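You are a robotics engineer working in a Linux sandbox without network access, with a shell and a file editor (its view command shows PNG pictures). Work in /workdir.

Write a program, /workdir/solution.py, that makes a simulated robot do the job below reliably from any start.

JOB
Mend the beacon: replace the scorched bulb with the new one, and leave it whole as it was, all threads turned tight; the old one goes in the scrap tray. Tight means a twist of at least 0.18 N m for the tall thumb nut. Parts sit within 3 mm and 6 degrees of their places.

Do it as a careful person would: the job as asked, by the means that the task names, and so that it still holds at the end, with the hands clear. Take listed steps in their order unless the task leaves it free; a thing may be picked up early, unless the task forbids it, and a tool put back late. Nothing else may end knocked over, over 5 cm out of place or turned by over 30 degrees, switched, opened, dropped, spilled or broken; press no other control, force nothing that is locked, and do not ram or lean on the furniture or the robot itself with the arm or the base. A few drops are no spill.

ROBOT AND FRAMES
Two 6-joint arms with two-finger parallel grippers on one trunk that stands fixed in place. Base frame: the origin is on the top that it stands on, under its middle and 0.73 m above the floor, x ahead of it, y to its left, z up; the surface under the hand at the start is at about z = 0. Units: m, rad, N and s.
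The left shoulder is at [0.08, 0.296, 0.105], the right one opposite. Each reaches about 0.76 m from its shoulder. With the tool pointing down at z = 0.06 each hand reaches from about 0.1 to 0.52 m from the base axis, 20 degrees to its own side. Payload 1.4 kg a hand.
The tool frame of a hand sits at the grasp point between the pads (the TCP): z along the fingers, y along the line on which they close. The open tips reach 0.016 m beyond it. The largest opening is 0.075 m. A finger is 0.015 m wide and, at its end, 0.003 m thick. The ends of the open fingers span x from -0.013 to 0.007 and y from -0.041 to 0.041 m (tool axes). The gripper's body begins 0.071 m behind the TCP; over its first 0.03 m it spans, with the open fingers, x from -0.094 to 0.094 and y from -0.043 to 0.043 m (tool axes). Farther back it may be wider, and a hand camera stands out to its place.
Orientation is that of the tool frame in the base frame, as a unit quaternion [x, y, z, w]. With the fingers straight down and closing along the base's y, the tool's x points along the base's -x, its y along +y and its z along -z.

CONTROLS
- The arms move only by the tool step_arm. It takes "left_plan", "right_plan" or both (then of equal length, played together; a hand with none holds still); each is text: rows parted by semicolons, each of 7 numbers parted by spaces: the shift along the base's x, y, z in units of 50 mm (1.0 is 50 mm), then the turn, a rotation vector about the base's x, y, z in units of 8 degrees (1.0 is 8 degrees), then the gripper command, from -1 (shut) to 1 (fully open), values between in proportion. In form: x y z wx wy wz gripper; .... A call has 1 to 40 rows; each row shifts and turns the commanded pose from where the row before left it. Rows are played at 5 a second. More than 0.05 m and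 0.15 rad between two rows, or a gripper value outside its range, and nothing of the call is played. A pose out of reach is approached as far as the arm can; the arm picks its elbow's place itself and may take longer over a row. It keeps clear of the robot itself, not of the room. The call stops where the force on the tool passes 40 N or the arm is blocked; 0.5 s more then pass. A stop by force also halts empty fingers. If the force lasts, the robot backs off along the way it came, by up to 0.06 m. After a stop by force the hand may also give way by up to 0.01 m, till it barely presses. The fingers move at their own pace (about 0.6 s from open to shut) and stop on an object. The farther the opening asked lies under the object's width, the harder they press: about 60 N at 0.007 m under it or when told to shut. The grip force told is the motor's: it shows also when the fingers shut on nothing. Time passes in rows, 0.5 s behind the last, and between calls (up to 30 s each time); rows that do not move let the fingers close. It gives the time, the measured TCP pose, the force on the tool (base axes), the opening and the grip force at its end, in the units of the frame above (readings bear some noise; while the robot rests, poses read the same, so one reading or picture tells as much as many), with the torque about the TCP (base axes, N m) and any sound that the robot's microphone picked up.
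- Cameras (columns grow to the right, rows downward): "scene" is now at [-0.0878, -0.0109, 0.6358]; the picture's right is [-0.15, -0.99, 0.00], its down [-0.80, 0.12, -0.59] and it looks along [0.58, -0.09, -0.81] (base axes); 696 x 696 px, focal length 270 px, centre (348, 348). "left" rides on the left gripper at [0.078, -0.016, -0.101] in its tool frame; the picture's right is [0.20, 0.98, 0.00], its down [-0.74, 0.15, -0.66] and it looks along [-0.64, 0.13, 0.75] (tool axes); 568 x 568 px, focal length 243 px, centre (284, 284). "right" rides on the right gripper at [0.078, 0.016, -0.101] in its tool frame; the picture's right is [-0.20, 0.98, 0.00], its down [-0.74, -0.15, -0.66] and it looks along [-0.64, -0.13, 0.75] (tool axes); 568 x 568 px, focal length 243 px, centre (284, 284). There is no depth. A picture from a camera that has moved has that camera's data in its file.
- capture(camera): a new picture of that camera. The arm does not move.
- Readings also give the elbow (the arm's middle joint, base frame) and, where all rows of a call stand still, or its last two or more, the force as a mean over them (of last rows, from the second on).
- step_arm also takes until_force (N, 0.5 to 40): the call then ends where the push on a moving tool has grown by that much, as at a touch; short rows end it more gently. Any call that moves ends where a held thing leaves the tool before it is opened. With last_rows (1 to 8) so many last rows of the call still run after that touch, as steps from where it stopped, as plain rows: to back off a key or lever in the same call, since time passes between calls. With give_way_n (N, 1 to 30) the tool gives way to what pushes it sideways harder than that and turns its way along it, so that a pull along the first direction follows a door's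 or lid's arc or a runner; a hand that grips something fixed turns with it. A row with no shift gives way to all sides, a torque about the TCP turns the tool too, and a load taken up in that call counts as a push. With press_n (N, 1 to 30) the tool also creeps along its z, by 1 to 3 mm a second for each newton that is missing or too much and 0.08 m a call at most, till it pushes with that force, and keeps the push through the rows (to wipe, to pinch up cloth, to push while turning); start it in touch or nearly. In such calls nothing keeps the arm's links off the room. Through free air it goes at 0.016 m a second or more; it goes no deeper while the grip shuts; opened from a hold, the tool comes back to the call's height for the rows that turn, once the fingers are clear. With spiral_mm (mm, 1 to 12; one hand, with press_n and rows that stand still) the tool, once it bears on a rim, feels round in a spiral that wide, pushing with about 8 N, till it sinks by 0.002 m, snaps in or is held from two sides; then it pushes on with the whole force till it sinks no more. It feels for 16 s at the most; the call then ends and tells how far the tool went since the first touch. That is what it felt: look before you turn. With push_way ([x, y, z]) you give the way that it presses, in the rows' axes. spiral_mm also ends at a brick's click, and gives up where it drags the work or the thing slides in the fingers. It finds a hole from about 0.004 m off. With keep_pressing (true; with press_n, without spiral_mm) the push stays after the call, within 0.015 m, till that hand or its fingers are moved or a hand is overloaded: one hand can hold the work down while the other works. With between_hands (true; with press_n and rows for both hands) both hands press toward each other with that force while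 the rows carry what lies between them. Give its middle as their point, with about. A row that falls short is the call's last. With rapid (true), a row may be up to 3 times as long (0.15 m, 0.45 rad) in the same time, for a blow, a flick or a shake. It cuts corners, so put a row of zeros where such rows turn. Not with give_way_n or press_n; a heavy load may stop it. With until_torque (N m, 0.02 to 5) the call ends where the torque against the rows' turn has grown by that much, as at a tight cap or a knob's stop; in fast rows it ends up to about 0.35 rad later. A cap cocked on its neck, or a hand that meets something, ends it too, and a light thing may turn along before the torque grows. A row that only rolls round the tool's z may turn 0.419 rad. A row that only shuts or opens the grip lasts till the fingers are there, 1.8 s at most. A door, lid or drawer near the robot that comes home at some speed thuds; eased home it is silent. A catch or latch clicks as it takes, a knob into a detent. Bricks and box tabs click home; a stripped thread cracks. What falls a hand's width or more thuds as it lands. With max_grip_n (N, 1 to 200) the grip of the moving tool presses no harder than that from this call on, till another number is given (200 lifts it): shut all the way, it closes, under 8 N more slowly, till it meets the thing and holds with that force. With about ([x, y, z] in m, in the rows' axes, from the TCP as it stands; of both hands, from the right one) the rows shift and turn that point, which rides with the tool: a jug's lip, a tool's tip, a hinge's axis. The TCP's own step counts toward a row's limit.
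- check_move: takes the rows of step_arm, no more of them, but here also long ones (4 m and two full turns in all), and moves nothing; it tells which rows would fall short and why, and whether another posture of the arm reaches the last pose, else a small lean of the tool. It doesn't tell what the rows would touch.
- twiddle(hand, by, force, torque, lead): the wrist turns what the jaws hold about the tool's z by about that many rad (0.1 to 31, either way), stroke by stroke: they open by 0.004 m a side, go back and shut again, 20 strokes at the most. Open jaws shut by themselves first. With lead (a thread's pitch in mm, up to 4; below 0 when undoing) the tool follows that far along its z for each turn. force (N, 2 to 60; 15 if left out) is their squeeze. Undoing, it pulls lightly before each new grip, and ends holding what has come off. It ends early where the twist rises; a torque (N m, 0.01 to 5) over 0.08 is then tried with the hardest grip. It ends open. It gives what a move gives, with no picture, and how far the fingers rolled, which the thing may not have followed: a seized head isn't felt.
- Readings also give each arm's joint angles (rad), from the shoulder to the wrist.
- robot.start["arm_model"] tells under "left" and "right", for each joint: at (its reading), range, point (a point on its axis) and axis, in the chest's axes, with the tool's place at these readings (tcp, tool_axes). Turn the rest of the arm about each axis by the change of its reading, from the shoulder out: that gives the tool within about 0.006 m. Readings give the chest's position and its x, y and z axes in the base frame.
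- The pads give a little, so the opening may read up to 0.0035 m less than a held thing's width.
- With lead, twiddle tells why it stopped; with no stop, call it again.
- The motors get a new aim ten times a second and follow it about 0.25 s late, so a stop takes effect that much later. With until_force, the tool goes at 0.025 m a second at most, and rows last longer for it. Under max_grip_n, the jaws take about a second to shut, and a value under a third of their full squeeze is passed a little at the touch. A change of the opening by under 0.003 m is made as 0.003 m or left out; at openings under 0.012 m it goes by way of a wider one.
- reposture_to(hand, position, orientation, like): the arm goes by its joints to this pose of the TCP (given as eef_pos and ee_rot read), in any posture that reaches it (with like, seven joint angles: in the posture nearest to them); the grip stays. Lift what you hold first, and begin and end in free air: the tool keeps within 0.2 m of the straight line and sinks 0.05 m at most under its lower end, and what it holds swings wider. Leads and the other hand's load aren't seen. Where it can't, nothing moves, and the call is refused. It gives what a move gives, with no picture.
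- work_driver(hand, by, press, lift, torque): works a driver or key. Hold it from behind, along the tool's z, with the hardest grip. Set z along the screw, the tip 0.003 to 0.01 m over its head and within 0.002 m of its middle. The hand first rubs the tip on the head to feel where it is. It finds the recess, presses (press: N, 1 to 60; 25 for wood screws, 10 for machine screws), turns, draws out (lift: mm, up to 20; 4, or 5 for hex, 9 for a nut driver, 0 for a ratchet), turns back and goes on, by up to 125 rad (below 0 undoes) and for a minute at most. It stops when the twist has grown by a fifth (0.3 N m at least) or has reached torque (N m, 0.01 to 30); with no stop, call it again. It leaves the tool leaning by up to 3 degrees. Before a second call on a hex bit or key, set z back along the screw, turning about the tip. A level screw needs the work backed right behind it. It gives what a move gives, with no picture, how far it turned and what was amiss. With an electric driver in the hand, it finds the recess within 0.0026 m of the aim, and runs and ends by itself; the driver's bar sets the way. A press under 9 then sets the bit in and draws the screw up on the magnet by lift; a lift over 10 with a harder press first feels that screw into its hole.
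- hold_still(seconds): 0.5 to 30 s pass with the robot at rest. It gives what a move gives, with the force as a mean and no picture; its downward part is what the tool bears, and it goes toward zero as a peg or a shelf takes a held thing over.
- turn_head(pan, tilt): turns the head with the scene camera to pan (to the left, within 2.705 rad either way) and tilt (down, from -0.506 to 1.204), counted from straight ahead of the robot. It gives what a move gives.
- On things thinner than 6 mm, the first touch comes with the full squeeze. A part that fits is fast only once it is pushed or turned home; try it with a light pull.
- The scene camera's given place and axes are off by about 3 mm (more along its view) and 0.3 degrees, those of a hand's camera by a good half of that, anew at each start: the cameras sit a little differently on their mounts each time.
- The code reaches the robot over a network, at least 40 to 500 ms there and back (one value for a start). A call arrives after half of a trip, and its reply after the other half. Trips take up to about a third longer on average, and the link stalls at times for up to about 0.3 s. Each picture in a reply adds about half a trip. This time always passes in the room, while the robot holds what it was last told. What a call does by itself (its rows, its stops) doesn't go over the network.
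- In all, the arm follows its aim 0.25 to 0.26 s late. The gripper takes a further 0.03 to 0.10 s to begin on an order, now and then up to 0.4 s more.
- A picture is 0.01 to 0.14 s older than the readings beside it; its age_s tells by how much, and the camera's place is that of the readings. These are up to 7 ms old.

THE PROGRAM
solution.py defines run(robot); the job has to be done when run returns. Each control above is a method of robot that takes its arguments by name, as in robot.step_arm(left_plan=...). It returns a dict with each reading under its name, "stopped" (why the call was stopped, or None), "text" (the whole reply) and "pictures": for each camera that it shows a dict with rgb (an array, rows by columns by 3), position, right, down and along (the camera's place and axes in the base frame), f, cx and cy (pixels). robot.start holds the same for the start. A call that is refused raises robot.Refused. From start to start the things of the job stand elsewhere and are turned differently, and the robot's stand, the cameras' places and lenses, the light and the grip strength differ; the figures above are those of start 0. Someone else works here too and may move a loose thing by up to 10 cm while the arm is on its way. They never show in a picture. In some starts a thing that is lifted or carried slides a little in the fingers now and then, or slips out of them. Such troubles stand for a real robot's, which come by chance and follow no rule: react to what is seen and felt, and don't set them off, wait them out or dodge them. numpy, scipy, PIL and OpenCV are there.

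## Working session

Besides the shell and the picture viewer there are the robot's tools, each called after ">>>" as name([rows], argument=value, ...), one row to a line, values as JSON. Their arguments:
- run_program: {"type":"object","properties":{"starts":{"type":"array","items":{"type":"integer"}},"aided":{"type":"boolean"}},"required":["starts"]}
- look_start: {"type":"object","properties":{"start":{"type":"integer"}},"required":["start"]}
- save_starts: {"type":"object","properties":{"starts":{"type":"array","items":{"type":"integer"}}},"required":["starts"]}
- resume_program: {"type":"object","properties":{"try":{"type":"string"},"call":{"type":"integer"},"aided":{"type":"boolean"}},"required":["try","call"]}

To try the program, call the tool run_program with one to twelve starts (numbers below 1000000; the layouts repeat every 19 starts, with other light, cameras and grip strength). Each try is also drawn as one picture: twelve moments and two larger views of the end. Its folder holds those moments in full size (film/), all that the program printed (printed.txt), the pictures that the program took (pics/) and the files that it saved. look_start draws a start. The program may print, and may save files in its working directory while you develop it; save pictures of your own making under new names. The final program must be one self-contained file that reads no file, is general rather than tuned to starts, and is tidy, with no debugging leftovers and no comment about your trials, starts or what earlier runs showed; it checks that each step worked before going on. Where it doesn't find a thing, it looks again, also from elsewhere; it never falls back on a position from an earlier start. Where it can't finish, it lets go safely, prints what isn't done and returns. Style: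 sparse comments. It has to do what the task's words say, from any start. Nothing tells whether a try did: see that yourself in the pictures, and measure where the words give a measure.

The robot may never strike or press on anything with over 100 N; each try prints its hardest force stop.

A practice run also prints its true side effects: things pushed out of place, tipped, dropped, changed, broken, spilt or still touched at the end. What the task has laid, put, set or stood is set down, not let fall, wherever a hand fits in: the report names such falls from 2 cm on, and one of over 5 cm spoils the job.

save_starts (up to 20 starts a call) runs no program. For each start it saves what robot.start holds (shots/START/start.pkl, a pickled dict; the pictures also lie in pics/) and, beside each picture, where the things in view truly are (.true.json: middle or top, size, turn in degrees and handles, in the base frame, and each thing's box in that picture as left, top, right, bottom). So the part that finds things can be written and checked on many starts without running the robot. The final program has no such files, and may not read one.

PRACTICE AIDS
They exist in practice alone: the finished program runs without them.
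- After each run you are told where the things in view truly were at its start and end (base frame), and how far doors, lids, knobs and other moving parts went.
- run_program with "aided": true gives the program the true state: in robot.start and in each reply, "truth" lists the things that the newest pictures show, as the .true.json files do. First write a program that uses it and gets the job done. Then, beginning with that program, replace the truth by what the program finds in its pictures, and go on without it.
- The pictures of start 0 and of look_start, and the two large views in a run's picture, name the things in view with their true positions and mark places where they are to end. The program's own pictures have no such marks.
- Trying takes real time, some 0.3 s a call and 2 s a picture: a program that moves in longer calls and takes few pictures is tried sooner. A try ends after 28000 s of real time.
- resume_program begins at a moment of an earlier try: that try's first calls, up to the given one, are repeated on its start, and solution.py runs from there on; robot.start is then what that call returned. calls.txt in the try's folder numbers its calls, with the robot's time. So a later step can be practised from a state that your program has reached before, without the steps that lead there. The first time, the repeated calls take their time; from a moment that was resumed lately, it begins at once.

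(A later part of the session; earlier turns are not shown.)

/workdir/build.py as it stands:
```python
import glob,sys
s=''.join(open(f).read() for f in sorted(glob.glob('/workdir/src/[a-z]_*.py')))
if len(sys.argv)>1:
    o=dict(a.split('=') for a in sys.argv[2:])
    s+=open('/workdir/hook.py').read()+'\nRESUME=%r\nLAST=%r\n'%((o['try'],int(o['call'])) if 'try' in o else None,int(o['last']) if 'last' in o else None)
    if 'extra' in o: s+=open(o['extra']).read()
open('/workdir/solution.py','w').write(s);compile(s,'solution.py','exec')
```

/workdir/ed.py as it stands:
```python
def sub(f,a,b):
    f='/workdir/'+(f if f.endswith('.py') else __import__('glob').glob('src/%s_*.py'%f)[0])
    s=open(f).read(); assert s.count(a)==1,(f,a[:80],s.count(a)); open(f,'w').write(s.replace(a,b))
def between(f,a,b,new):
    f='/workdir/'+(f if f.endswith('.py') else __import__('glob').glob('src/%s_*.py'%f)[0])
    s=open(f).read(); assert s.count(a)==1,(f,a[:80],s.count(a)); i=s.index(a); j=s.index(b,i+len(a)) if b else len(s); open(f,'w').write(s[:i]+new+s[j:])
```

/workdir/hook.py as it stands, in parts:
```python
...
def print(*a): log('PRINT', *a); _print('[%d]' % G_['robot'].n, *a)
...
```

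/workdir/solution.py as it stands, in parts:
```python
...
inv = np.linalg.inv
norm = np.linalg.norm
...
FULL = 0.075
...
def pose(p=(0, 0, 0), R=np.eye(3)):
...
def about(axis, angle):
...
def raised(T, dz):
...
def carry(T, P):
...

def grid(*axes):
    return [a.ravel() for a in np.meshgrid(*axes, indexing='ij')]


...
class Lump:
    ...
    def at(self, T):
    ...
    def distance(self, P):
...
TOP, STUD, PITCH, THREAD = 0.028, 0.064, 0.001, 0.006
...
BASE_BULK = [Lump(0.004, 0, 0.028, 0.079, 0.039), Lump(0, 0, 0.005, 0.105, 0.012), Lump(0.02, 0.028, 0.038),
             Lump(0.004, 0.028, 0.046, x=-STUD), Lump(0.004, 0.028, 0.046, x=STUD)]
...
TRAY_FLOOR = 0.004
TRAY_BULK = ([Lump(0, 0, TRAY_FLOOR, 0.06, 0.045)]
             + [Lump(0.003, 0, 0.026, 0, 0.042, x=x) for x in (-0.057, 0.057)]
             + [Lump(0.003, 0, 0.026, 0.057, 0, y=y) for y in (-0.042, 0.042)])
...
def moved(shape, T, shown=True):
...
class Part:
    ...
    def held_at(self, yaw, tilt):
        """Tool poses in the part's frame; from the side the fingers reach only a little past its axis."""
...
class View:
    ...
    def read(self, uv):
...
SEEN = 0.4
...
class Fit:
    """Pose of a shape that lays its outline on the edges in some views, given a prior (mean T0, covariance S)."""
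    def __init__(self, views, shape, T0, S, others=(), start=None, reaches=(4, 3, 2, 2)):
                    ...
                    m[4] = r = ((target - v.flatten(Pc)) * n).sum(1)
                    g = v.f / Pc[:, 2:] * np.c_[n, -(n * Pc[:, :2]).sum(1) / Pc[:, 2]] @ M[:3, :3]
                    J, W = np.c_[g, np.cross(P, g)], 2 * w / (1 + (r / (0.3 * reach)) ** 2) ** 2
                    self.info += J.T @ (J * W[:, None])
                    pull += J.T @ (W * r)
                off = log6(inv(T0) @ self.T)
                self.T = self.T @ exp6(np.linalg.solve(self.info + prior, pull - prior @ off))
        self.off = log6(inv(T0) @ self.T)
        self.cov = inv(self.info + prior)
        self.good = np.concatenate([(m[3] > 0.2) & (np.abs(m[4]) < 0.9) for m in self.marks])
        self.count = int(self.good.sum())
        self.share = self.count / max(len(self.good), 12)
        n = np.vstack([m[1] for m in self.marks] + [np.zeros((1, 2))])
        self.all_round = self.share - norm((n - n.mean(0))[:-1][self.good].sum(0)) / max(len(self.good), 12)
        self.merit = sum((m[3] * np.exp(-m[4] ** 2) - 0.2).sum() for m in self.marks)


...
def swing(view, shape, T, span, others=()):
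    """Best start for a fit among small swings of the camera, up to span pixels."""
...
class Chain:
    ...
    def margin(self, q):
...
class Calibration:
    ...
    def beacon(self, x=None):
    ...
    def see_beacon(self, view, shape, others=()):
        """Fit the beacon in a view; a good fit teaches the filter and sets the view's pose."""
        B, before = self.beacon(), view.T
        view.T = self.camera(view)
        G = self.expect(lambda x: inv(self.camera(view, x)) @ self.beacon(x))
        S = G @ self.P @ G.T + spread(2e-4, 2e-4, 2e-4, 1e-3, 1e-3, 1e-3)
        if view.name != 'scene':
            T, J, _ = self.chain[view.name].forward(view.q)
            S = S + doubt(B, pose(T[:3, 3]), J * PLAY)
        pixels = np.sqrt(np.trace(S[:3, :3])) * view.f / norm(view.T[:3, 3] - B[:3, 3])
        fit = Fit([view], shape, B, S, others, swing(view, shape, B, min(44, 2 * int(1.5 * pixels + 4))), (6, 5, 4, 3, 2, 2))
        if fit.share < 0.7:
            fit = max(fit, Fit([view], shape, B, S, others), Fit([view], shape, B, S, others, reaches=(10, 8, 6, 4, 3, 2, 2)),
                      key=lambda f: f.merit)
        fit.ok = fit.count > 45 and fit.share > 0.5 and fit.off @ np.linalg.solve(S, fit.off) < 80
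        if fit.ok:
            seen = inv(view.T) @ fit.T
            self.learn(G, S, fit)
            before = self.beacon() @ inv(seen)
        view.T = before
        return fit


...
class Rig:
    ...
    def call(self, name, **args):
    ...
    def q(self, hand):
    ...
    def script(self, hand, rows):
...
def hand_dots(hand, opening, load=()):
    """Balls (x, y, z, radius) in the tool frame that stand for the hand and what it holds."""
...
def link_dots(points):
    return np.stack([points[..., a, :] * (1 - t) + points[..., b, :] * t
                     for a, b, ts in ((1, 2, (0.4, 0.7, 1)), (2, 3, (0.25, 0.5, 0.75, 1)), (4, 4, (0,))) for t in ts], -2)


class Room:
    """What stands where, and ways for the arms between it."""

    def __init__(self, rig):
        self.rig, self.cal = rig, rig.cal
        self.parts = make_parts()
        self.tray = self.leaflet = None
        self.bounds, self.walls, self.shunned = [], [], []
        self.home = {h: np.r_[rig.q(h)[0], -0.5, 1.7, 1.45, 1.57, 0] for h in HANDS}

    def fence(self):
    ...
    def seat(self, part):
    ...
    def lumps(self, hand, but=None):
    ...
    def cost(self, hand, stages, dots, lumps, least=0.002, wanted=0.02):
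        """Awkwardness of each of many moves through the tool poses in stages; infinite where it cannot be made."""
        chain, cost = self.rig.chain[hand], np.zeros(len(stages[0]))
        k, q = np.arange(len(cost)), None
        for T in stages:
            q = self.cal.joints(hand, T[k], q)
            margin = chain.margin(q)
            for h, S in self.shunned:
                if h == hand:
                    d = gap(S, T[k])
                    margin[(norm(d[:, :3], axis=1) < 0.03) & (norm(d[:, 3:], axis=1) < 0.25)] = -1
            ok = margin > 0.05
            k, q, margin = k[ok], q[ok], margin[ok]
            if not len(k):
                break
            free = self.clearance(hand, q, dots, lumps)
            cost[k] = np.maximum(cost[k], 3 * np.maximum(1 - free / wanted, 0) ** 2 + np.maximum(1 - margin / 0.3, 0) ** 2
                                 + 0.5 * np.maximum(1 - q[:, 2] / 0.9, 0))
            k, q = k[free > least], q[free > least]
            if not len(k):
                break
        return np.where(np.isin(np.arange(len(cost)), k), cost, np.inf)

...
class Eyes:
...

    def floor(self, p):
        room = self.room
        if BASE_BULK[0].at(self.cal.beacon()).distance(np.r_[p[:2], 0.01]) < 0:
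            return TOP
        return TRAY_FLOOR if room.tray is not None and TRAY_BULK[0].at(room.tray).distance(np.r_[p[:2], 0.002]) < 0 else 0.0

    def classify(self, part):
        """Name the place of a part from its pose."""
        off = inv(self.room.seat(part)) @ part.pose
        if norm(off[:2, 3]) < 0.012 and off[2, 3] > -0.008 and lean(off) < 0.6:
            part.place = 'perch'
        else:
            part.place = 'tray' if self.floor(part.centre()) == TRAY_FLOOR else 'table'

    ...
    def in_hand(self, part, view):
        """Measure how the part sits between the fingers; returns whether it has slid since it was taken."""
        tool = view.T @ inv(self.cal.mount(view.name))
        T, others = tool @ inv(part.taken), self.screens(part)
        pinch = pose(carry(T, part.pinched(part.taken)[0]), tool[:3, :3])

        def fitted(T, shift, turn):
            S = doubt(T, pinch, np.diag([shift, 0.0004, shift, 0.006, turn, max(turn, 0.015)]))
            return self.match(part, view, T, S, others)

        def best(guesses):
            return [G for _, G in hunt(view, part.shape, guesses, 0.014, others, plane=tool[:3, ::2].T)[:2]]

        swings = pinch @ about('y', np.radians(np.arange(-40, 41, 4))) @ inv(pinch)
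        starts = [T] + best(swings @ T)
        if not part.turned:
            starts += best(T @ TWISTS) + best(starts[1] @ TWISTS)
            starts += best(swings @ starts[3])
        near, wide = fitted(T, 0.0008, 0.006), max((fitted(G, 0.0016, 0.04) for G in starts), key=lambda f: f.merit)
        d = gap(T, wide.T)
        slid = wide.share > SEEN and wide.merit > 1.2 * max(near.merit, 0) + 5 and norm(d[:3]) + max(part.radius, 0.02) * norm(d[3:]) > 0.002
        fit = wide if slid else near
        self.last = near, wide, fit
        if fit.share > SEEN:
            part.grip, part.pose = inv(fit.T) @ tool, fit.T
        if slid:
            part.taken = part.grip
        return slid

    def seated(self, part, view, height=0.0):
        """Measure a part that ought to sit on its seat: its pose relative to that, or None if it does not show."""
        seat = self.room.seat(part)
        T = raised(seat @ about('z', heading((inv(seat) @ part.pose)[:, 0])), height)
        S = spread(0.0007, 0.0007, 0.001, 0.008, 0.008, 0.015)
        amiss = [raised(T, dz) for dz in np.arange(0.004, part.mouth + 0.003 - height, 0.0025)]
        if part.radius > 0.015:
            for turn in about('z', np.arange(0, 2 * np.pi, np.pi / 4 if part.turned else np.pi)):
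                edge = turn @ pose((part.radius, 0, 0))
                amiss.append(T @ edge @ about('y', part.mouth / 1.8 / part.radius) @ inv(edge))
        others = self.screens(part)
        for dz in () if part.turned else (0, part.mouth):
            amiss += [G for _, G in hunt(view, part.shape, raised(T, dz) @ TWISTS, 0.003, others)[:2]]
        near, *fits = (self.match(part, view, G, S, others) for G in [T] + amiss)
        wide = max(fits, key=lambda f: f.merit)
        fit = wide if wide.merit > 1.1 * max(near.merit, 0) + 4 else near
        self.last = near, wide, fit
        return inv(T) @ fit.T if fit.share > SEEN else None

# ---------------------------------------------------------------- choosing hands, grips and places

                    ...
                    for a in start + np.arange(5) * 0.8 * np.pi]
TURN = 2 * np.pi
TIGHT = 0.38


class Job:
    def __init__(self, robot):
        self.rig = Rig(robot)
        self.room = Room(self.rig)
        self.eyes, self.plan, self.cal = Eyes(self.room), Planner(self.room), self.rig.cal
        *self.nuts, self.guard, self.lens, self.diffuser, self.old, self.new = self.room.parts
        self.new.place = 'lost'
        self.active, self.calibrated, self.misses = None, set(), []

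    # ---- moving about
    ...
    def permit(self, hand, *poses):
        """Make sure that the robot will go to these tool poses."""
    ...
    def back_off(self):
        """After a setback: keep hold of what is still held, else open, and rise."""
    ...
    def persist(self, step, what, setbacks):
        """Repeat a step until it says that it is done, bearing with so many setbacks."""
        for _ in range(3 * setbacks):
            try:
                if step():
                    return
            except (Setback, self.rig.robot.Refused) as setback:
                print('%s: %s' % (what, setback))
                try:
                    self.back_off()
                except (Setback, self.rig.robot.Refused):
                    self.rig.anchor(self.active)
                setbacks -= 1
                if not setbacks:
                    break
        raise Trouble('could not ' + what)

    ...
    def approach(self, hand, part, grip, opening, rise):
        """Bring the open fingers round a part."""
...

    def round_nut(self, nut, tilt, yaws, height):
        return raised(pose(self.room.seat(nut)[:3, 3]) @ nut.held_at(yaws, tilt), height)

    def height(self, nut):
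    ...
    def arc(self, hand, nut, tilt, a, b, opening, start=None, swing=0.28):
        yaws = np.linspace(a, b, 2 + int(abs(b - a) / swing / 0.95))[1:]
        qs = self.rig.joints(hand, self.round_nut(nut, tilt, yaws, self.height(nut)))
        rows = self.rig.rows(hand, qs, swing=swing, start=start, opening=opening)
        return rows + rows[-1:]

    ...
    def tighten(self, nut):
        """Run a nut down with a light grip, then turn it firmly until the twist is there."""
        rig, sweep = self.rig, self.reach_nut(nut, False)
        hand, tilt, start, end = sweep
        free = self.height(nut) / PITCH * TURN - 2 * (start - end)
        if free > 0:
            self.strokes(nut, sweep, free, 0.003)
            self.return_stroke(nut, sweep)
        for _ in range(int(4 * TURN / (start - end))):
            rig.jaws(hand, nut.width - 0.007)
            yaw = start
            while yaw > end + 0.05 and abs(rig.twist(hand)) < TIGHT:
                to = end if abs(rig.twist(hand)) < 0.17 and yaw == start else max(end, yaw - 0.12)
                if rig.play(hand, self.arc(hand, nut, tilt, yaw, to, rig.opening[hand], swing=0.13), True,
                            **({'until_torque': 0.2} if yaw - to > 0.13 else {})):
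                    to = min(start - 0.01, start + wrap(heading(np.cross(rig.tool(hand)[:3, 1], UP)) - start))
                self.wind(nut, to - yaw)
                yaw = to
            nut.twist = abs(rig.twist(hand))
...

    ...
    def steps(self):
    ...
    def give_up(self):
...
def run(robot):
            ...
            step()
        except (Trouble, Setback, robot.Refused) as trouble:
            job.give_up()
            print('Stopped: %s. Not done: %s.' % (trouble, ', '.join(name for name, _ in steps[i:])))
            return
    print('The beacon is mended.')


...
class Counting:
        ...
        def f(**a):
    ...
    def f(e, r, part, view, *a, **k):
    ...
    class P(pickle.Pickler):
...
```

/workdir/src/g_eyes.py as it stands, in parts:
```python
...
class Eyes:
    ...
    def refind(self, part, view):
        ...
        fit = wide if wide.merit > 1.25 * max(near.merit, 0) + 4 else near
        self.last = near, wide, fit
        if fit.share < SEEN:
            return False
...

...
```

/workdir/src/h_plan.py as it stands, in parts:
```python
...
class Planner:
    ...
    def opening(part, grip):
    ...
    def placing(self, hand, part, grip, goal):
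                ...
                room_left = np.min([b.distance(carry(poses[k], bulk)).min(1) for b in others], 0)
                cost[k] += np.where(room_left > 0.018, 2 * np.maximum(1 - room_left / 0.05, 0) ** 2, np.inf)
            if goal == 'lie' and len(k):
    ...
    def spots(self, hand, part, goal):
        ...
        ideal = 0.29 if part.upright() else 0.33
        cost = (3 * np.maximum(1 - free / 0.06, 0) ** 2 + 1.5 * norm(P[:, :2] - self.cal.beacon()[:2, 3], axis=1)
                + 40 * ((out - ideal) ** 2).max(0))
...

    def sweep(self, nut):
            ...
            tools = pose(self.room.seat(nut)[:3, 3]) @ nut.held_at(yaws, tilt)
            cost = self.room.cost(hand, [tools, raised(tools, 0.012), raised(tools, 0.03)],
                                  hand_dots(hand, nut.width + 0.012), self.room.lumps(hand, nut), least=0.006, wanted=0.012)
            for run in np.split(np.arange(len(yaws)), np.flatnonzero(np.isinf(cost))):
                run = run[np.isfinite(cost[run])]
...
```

```bash
cd /workdir && rm -rf src_029 && cp -r src src_029 && python - <<'E'
from ed import *
import re,glob
sub('i','TIGHT = 0.38\n','TIGHT = 0.44  # N m as read: the 0.18 asked for, with room for the friction and noise in the reading\n')
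sub('i','max(end, yaw - 0.12)','max(end, yaw - 0.1)')
s=open('src/g_eyes.py').read().replace("        self.last = near, wide, fit\n","");open('src/g_eyes.py','w').write(s)
sub('build.py',"    s+=open('/workdir/hook.py')","    s=__import__('re').sub(r'(?m)^(        fit = wide if .*)$',r'\\1; self.last = near, wide, fit',s)\n    s+=open('/workdir/hook.py')")
E
cat devlib.py | head -20; python build.py; awk 'length>120{print FILENAME":"FNR": "$0}' src/*.py; python -m pyflakes solution.py 2>&1 | head; python - <<'E'
import ast,re
s=open('/workdir/solution.py').read();t=ast.parse(s)
names=set()
for n in ast.walk(t):
    if isinstance(n,(ast.FunctionDef,ast.ClassDef)):names.add(n.name)
    if isinstance(n,ast.Name) and isinstance(n.ctx,ast.Store):names.add(n.id)
    if isinstance(n,ast.Attribute) and isinstance(n.ctx,ast.Store):names.add(n.attr)
    if isinstance(n,ast.arg):names.add(n.arg)
print([n for n in names if len(re.findall(r'\b%s\b'%n,s))<2])
E
```

```text
import glob,pickle,time,sys,os,json
exec(''.join(open(f).read() for f in sorted(glob.glob('/workdir/src/[a-y]_*.py'))))
from dbg import *
np.set_printoptions(precision=2,suppress=True,linewidth=190)
U=np.array([1e3,1e3,1e3,57.3,57.3,57.3])
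def shot(n):
    st=pickle.load(open(f'/workdir/shots/{n}/start.pkl','rb'));T={}
    for t in json.load(open(f'/workdir/shots/{n}/pics/000_scene.true.json'))['things']: T.setdefault(t['name'],[]).append(t)
    return st,T
_h=open('/workdir/hook.py').read()
exec(_h[_h.index('def thaw'):_h.index('def store')]);exec(_h[_h.index('class NS_'):_h.index('def run(')])
def case(path):
    job,a=load(path)
    for p,f in zip(job.room.parts,make_parts()):
        for k,v in f.__dict__.items():
            if k not in ('place','pose','untouched','left_alone','hand','grip','taken','taken_from','twist') or k not in p.__dict__: setattr(p,k,v)
    for x in a:
        for s in x if isinstance(x,list) else ():
            if getattr(s,'kind',None)=='light': s.kind='pale'
    return job,a
src/b_parts.py:98:         R = about('z', down) @ about('x', skew) @ about('z', tilt) @ about('y', np.pi / 2) @ about('z', side * np.pi / 2)
src/c_vision.py:74:     """How well the new bulb's yellow chips show at pose T, by shift and by turn about its axis in steps of 10 degrees."""
src/d_arm.py:151:         fit = Fit([view], shape, B, S, others, swing(view, shape, B, min(44, 2 * int(1.5 * pixels + 4))), (6, 5, 4, 3, 2, 2))
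src/d_arm.py:153:             fit = max(fit, Fit([view], shape, B, S, others), Fit([view], shape, B, S, others, reaches=(10, 8, 6, 4, 3, 2, 2)),
src/e_rig.py:76:         return 'fall short' not in self.call('check_move', **self.script(hand, [(q, self.opening[hand]) for q in qs]))['text']
src/f_room.py:14:     dots += [(x, y, z, 0.008) for x in np.linspace(-0.092, 0.003, 5) for y in (-0.038, 0, 0.038) for z in (-0.068, -0.1)]
src/f_room.py:22:                      for a, b, ts in ((1, 2, (0.4, 0.7, 1)), (2, 3, (0.25, 0.5, 0.75, 1)), (4, 4, (0,))) for t in ts], -2)
src/f_room.py:103:             cost[k] = np.maximum(cost[k], 3 * np.maximum(1 - free / wanted, 0) ** 2 + np.maximum(1 - margin / 0.3, 0) ** 2
src/f_room.py:123:         ways = [np.array([q0] + way + [q1]) for way in ways if chain.margin(np.array(way)).min() > 0.03] + [np.array([q0, q1])]
src/g_eyes.py:18:         solids = [s for p in room.parts if p is not but and p.place not in ('seat', 'lost') for s in moved(p.shape, p.pose)]
src/g_eyes.py:50:             balls = [(p, 0.06) for p in link_dots(points)] + [(p, 0.03) for p in carry(T, hand_dots(hand, FULL)[::3, :3])]
src/g_eyes.py:58:         return (P[..., 0] > 0.02) & (np.min([norm(P[..., :2] - c.foot, axis=-1) for c in self.rig.chain.values()], 0) < 0.56)
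src/g_eyes.py:120:         return TRAY_FLOOR if room.tray is not None and TRAY_BULK[0].at(room.tray).distance(np.r_[p[:2], 0.002]) < 0 else 0.0
src/g_eyes.py:226:         slid = wide.share > SEEN and wide.merit > 1.2 * max(near.merit, 0) + 5 and norm(d[:3]) + max(part.radius, 0.02) * norm(d[3:]) > 0.002
src/h_plan.py:5: SIDE_TILTS = np.radians([54, 58, 62, 68, 78, 90, 102, 115, 130, 146, 156, 168, -168, -156, -146, -115, -102, -90, -78, -65])
src/h_plan.py:149:                                   hand_dots(hand, nut.width + 0.012), self.room.lumps(hand, nut), least=0.006, wanted=0.012)
src/i_job.py:176:         places = [carry(B, (x, y, 0)) for x, y in ((0, -0.1), (0.16, 0), (-0.16, 0), (0, 0.1), (0.1, -0.2), (-0.1, -0.2))]
src/i_job.py:450:         self.approach(hand, nut, inv(nut.pose) @ self.round_nut(nut, tilt, start, self.height(nut)), nut.width + 0.012, 0.03)
python3.13: No module named pyflakes
['cov']
```

```bash
cd /workdir && python - <<'E'
from ed import *
sub('b',"""        R = about('z', down) @ about('x', skew) @ about('z', tilt) @ about('y', np.pi / 2) @ about('z', side * np.pi / 2)
        return pose(self.middle) @ R @ pose(""","""        \"\"\"Tool poses, in the frame of a lying part, that close on its two ends.\"\"\"
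        R = about('z', down) @ about('x', skew) @ about('z', tilt) @ about('y', np.pi / 2)
        return pose(self.middle) @ R @ about('z', side * np.pi / 2) @ pose(""")
sub('c','''"""How well the new bulb's yellow chips show at pose T, by shift and by turn about its axis in steps of 10 degrees."""''','''"""How well the new bulb's yellow chips show at pose T, by shift and by turn in steps of 10 degrees."""''')
sub('c',"        self.cov = inv(self.info + prior)\n","")
between('d',"        fit = Fit([view], shape, B, S, others, swing(","        fit.ok =","""        start = swing(view, shape, B, min(44, 2 * int(1.5 * pixels + 4)))
        fit = Fit([view], shape, B, S, others, start, (6, 5, 4, 3, 2, 2))
        if fit.share < 0.7:
            fit = max(fit, Fit([view], shape, B, S, others),
                      Fit([view], shape, B, S, others, reaches=(10, 8, 6, 4, 3, 2, 2)), key=lambda f: f.merit)
""")
sub('e',"""        return 'fall short' not in self.call('check_move', **self.script(hand, [(q, self.opening[hand]) for q in qs]))['text']
""","""        reply = self.call('check_move', **self.script(hand, [(q, self.opening[hand]) for q in qs]))
        return 'fall short' not in reply['text']
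""")
sub('f',"""    dots += [(x, y, z, 0.008) for x in np.linspace(-0.092, 0.003, 5) for y in (-0.038, 0, 0.038) for z in (-0.068, -0.1)]
""","""    dots += zip(*grid(np.linspace(-0.092, 0.003, 5), (-0.038, 0, 0.038), (-0.068, -0.1), 0.008))
""")
between('f',"    return np.stack([points[..., a, :]","\n\nclass Room","""    \"\"\"Points along the upper arm, the forearm and the wrist.\"\"\"
    links = (1, 2, (0.4, 0.7, 1)), (2, 3, (0.25, 0.5, 0.75, 1)), (4, 4, (0,))
    return np.stack([points[..., a, :] * (1 - t) + points[..., b, :] * t for a, b, ts in links for t in ts], -2)
""")
between('f',"            cost[k] = np.maximum(cost[k], 3 *","            k, q = k[free","""            cost[k] = np.maximum(cost[k], 3 * lack(free, wanted) ** 2 + lack(margin, 0.3) ** 2 + lack(q[:, 2], 0.9) / 2)
""")
sub('a',"def grid(*axes):","""def lack(have, wanted):
    return np.maximum(1 - have / wanted, 0)


def grid(*axes):""")
sub('h',"2 * np.maximum(1 - room_left / 0.05, 0) ** 2","2 * lack(room_left, 0.05) ** 2")
sub('h',"3 * np.maximum(1 - free / 0.06, 0) ** 2","3 * lack(free, 0.06) ** 2")
sub('f',"""        ways = [np.array([q0] + way + [q1]) for way in ways if chain.margin(np.array(way)).min() > 0.03] + [np.array([q0, q1])]
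""","""        ways = [way for way in ways if chain.margin(np.array(way)).min() > 0.03] + [[]]
        ways = [np.array([q0] + way + [q1]) for way in ways]
""")
sub('g',"""        solids = [s for p in room.parts if p is not but and p.place not in ('seat', 'lost') for s in moved(p.shape, p.pose)]
""","""        solids = [s for p in room.parts if p is not but and p.place not in ('seat', 'lost')
                  for s in moved(p.shape, p.pose)]
""")
sub('g',"""            balls = [(p, 0.06) for p in link_dots(points)] + [(p, 0.03) for p in carry(T, hand_dots(hand, FULL)[::3, :3])]
""","""            balls = [(p, 0.06) for p in link_dots(points)]
            balls += [(p, 0.03) for p in carry(T, hand_dots(hand, FULL)[::3, :3])]
""")
sub('g',"""        return (P[..., 0] > 0.02) & (np.min([norm(P[..., :2] - c.foot, axis=-1) for c in self.rig.chain.values()], 0) < 0.56)
""","""        out = np.min([norm(P[..., :2] - chain.foot, axis=-1) for chain in self.rig.chain.values()], 0)
        return (P[..., 0] > 0.02) & (out < 0.56)
""")
between('g',"    def floor(self, p):","    def classify","""    def floor(self, p):
        \"\"\"The height of what lies under a point.\"\"\"
        for T, lump, z in (self.cal.beacon(), BASE_BULK[0], TOP), (self.room.tray, TRAY_BULK[0], TRAY_FLOOR):
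            if T is not None and lump.at(T).distance(np.r_[p[:2], z / 2]) < 0:
                return z
        return 0.0

""")
between('g',"        slid = wide.share","        fit = wide if slid","""        far = norm(d[:3]) + max(part.radius, 0.02) * norm(d[3:]) > 0.002
        slid = far and wide.share > SEEN and wide.merit > 1.2 * max(near.merit, 0) + 5
""")
sub('g',"        return inv(T) @ fit.T if fit.share > SEEN else None\n","        return inv(T) @ fit.T if fit.share > SEEN else None\n\n")
sub('h',"130, 146, 156, 168, -168,","130, 146, 156, 168,\n                         -168,")
sub('h',"""            cost = self.room.cost(hand, [tools, raised(tools, 0.012), raised(tools, 0.03)],
                                  hand_dots(hand, nut.width + 0.012), self.room.lumps(hand, nut), least=0.006, wanted=0.012)
""","""            stages, dots = [raised(tools, dz) for dz in (0, 0.012, 0.03)], hand_dots(hand, nut.width + 0.012)
            cost = self.room.cost(hand, stages, dots, self.room.lumps(hand, nut), least=0.006, wanted=0.012)
""")
sub('i',"""        places = [carry(B, (x, y, 0)) for x, y in ((0, -0.1), (0.16, 0), (-0.16, 0), (0, 0.1), (0.1, -0.2), (-0.1, -0.2))]
""","""        places = [carry(B, (x, y, 0)) for x, y in ROUND_ABOUT]
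""")
sub('i',"TURN = 2 * np.pi\n","ROUND_ABOUT = (0, -0.1), (0.16, 0), (-0.16, 0), (0, 0.1), (0.1, -0.2), (-0.1, -0.2)\nTURN = 2 * np.pi\n")
sub('i',"""        self.approach(hand, nut, inv(nut.pose) @ self.round_nut(nut, tilt, start, self.height(nut)), nut.width + 0.012, 0.03)
        self.permit(hand, *self.round_nut(nut, tilt, np.linspace(start, end, 6), self.height(nut)))
""","""        self.approach(hand, nut, inv(nut.pose) @ self.round_nut(nut, tilt, start), nut.width + 0.012, 0.03)
        self.permit(hand, *self.round_nut(nut, tilt, np.linspace(start, end, 6)))
""")
sub('i',"""    def round_nut(self, nut, tilt, yaws, height):
        return raised(pose(self.room.seat(nut)[:3, 3]) @ nut.held_at(yaws, tilt), height)
""","""    def round_nut(self, nut, tilt, yaws):
        return raised(pose(self.room.seat(nut)[:3, 3]) @ nut.held_at(yaws, tilt), self.height(nut))
""")
sub('i',"self.round_nut(nut, tilt, yaws, self.height(nut)))","self.round_nut(nut, tilt, yaws))")
sub('i',"        self.active, self.calibrated, self.misses = None, set(), []\n","        self.active, self.calibrated, self.misses = None, set(), []\n")
sub('i',"""            except (Setback, self.rig.robot.Refused) as setback:
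                print('%s: %s' % (what, setback))
                try:
                    self.back_off()
                except (Setback, self.rig.robot.Refused):
""","""            except mishaps as setback:
                print('%s: %s' % (what, setback))
                try:
                    self.back_off()
                except mishaps:
""")
sub('i',"""        for _ in range(3 * setbacks):
""","""        mishaps = Setback, self.rig.robot.Refused, np.linalg.LinAlgError
        for _ in range(3 * setbacks):
""")
E
cat -A src/h_plan.py | tail -3 | cut -c1-60; python build.py; awk 'length>120{print FILENAME":"FNR": "$0}' src/*.py; grep -n -B3 '^# -----' solution.py | grep -v '^--$' | cut -c1-70; OMP_NUM_THREADS=1 timeout 300 python t_plan2.py 3
```

```text
        return cost.min(), tools[cost.argmin()]$
$
$
23-    """A step did not work and is worth another try."""
24-
25-
26:# ---------------------------------------------------------------- 
117-    return A @ A.T
118-
119-
120:# ----------------------------------------------------------------
195-            for side in (-1, 1) for pair in zip(levels, levels[1:]
196-
197-
198:# ----------------------------------------------------------------
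344-        bulb('scorched bulb', 'dark', 18), bulb('new bulb', 'bulb'
345-
346-
347:# ----------------------------------------------------------------
572-    return np.diag(np.square(sigmas))
573-
574-
575:# ----------------------------------------------------------------
879-        self.play(hand, self.rows(hand, [self.q(hand)], 0.005))
880-
881-
882:# ----------------------------------------------------------------
1021-        return best[1]
1022-
1023-
1024:# ---------------------------------------------------------------
1278-        return inv(T) @ fit.T if fit.share > SEEN else None
1279-
1280-
1281:# ---------------------------------------------------------------
1447-        return cost.min(), tools[cost.argmin()]
1448-
1449-
1450:# ---------------------------------------------------------------
3 | guard>stand l (0.16,0.11 h-25 t14)0.8(0.22,-0.06 h-118 t16)1.2 1s | guard>seat l (0.22,-0.06 h-118 t14)0.0(0.16,0.11 h-25 t14)1.4 3s | yaw 0
```

```bash
cd /workdir && python - <<'E'
from ed import *
sub('z',"""        except (Trouble, Setback, robot.Refused) as trouble:
            job.give_up()
            print('Stopped: %s. Not done: %s.' % (trouble, ', '.join(name for name, _ in steps[i:])))
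            return
""","""        except Exception as trouble:
            print('Stopped: %s. Not done: %s.' % (trouble, ', '.join(name for name, _ in steps[i:])))
            job.give_up()
            return
""")
E
python build.py && cp solution.py final_031.py && grep -c '' solution.py && grep -n '#' solution.py | cut -c1-150
```

```text
2029
26:# ---------------------------------------------------------------- poses
120:# ---------------------------------------------------------------- shapes
198:# ---------------------------------------------------------------- the things of the job
347:# ---------------------------------------------------------------- outlines in pictures
575:# ---------------------------------------------------------------- the arms
655:            # What a wrist offset adds to the reach is made up for at the foot.
882:# ---------------------------------------------------------------- keeping clear
1024:# ---------------------------------------------------------------- finding things
1281:# ---------------------------------------------------------------- choosing hands, grips and places
1450:# ---------------------------------------------------------------- the job
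1456:TIGHT = 0.44  # N m as read: the 0.18 asked for, with room for the friction and noise in the reading
1468:    # ---- moving about
1558:    # ---- looking
1658:    # ---- taking and putting down
1796:                # This low, the beacon's edges show through the diffuser and mislead the eye.
1883:    # ---- the nuts
1991:    # ---- the whole
```

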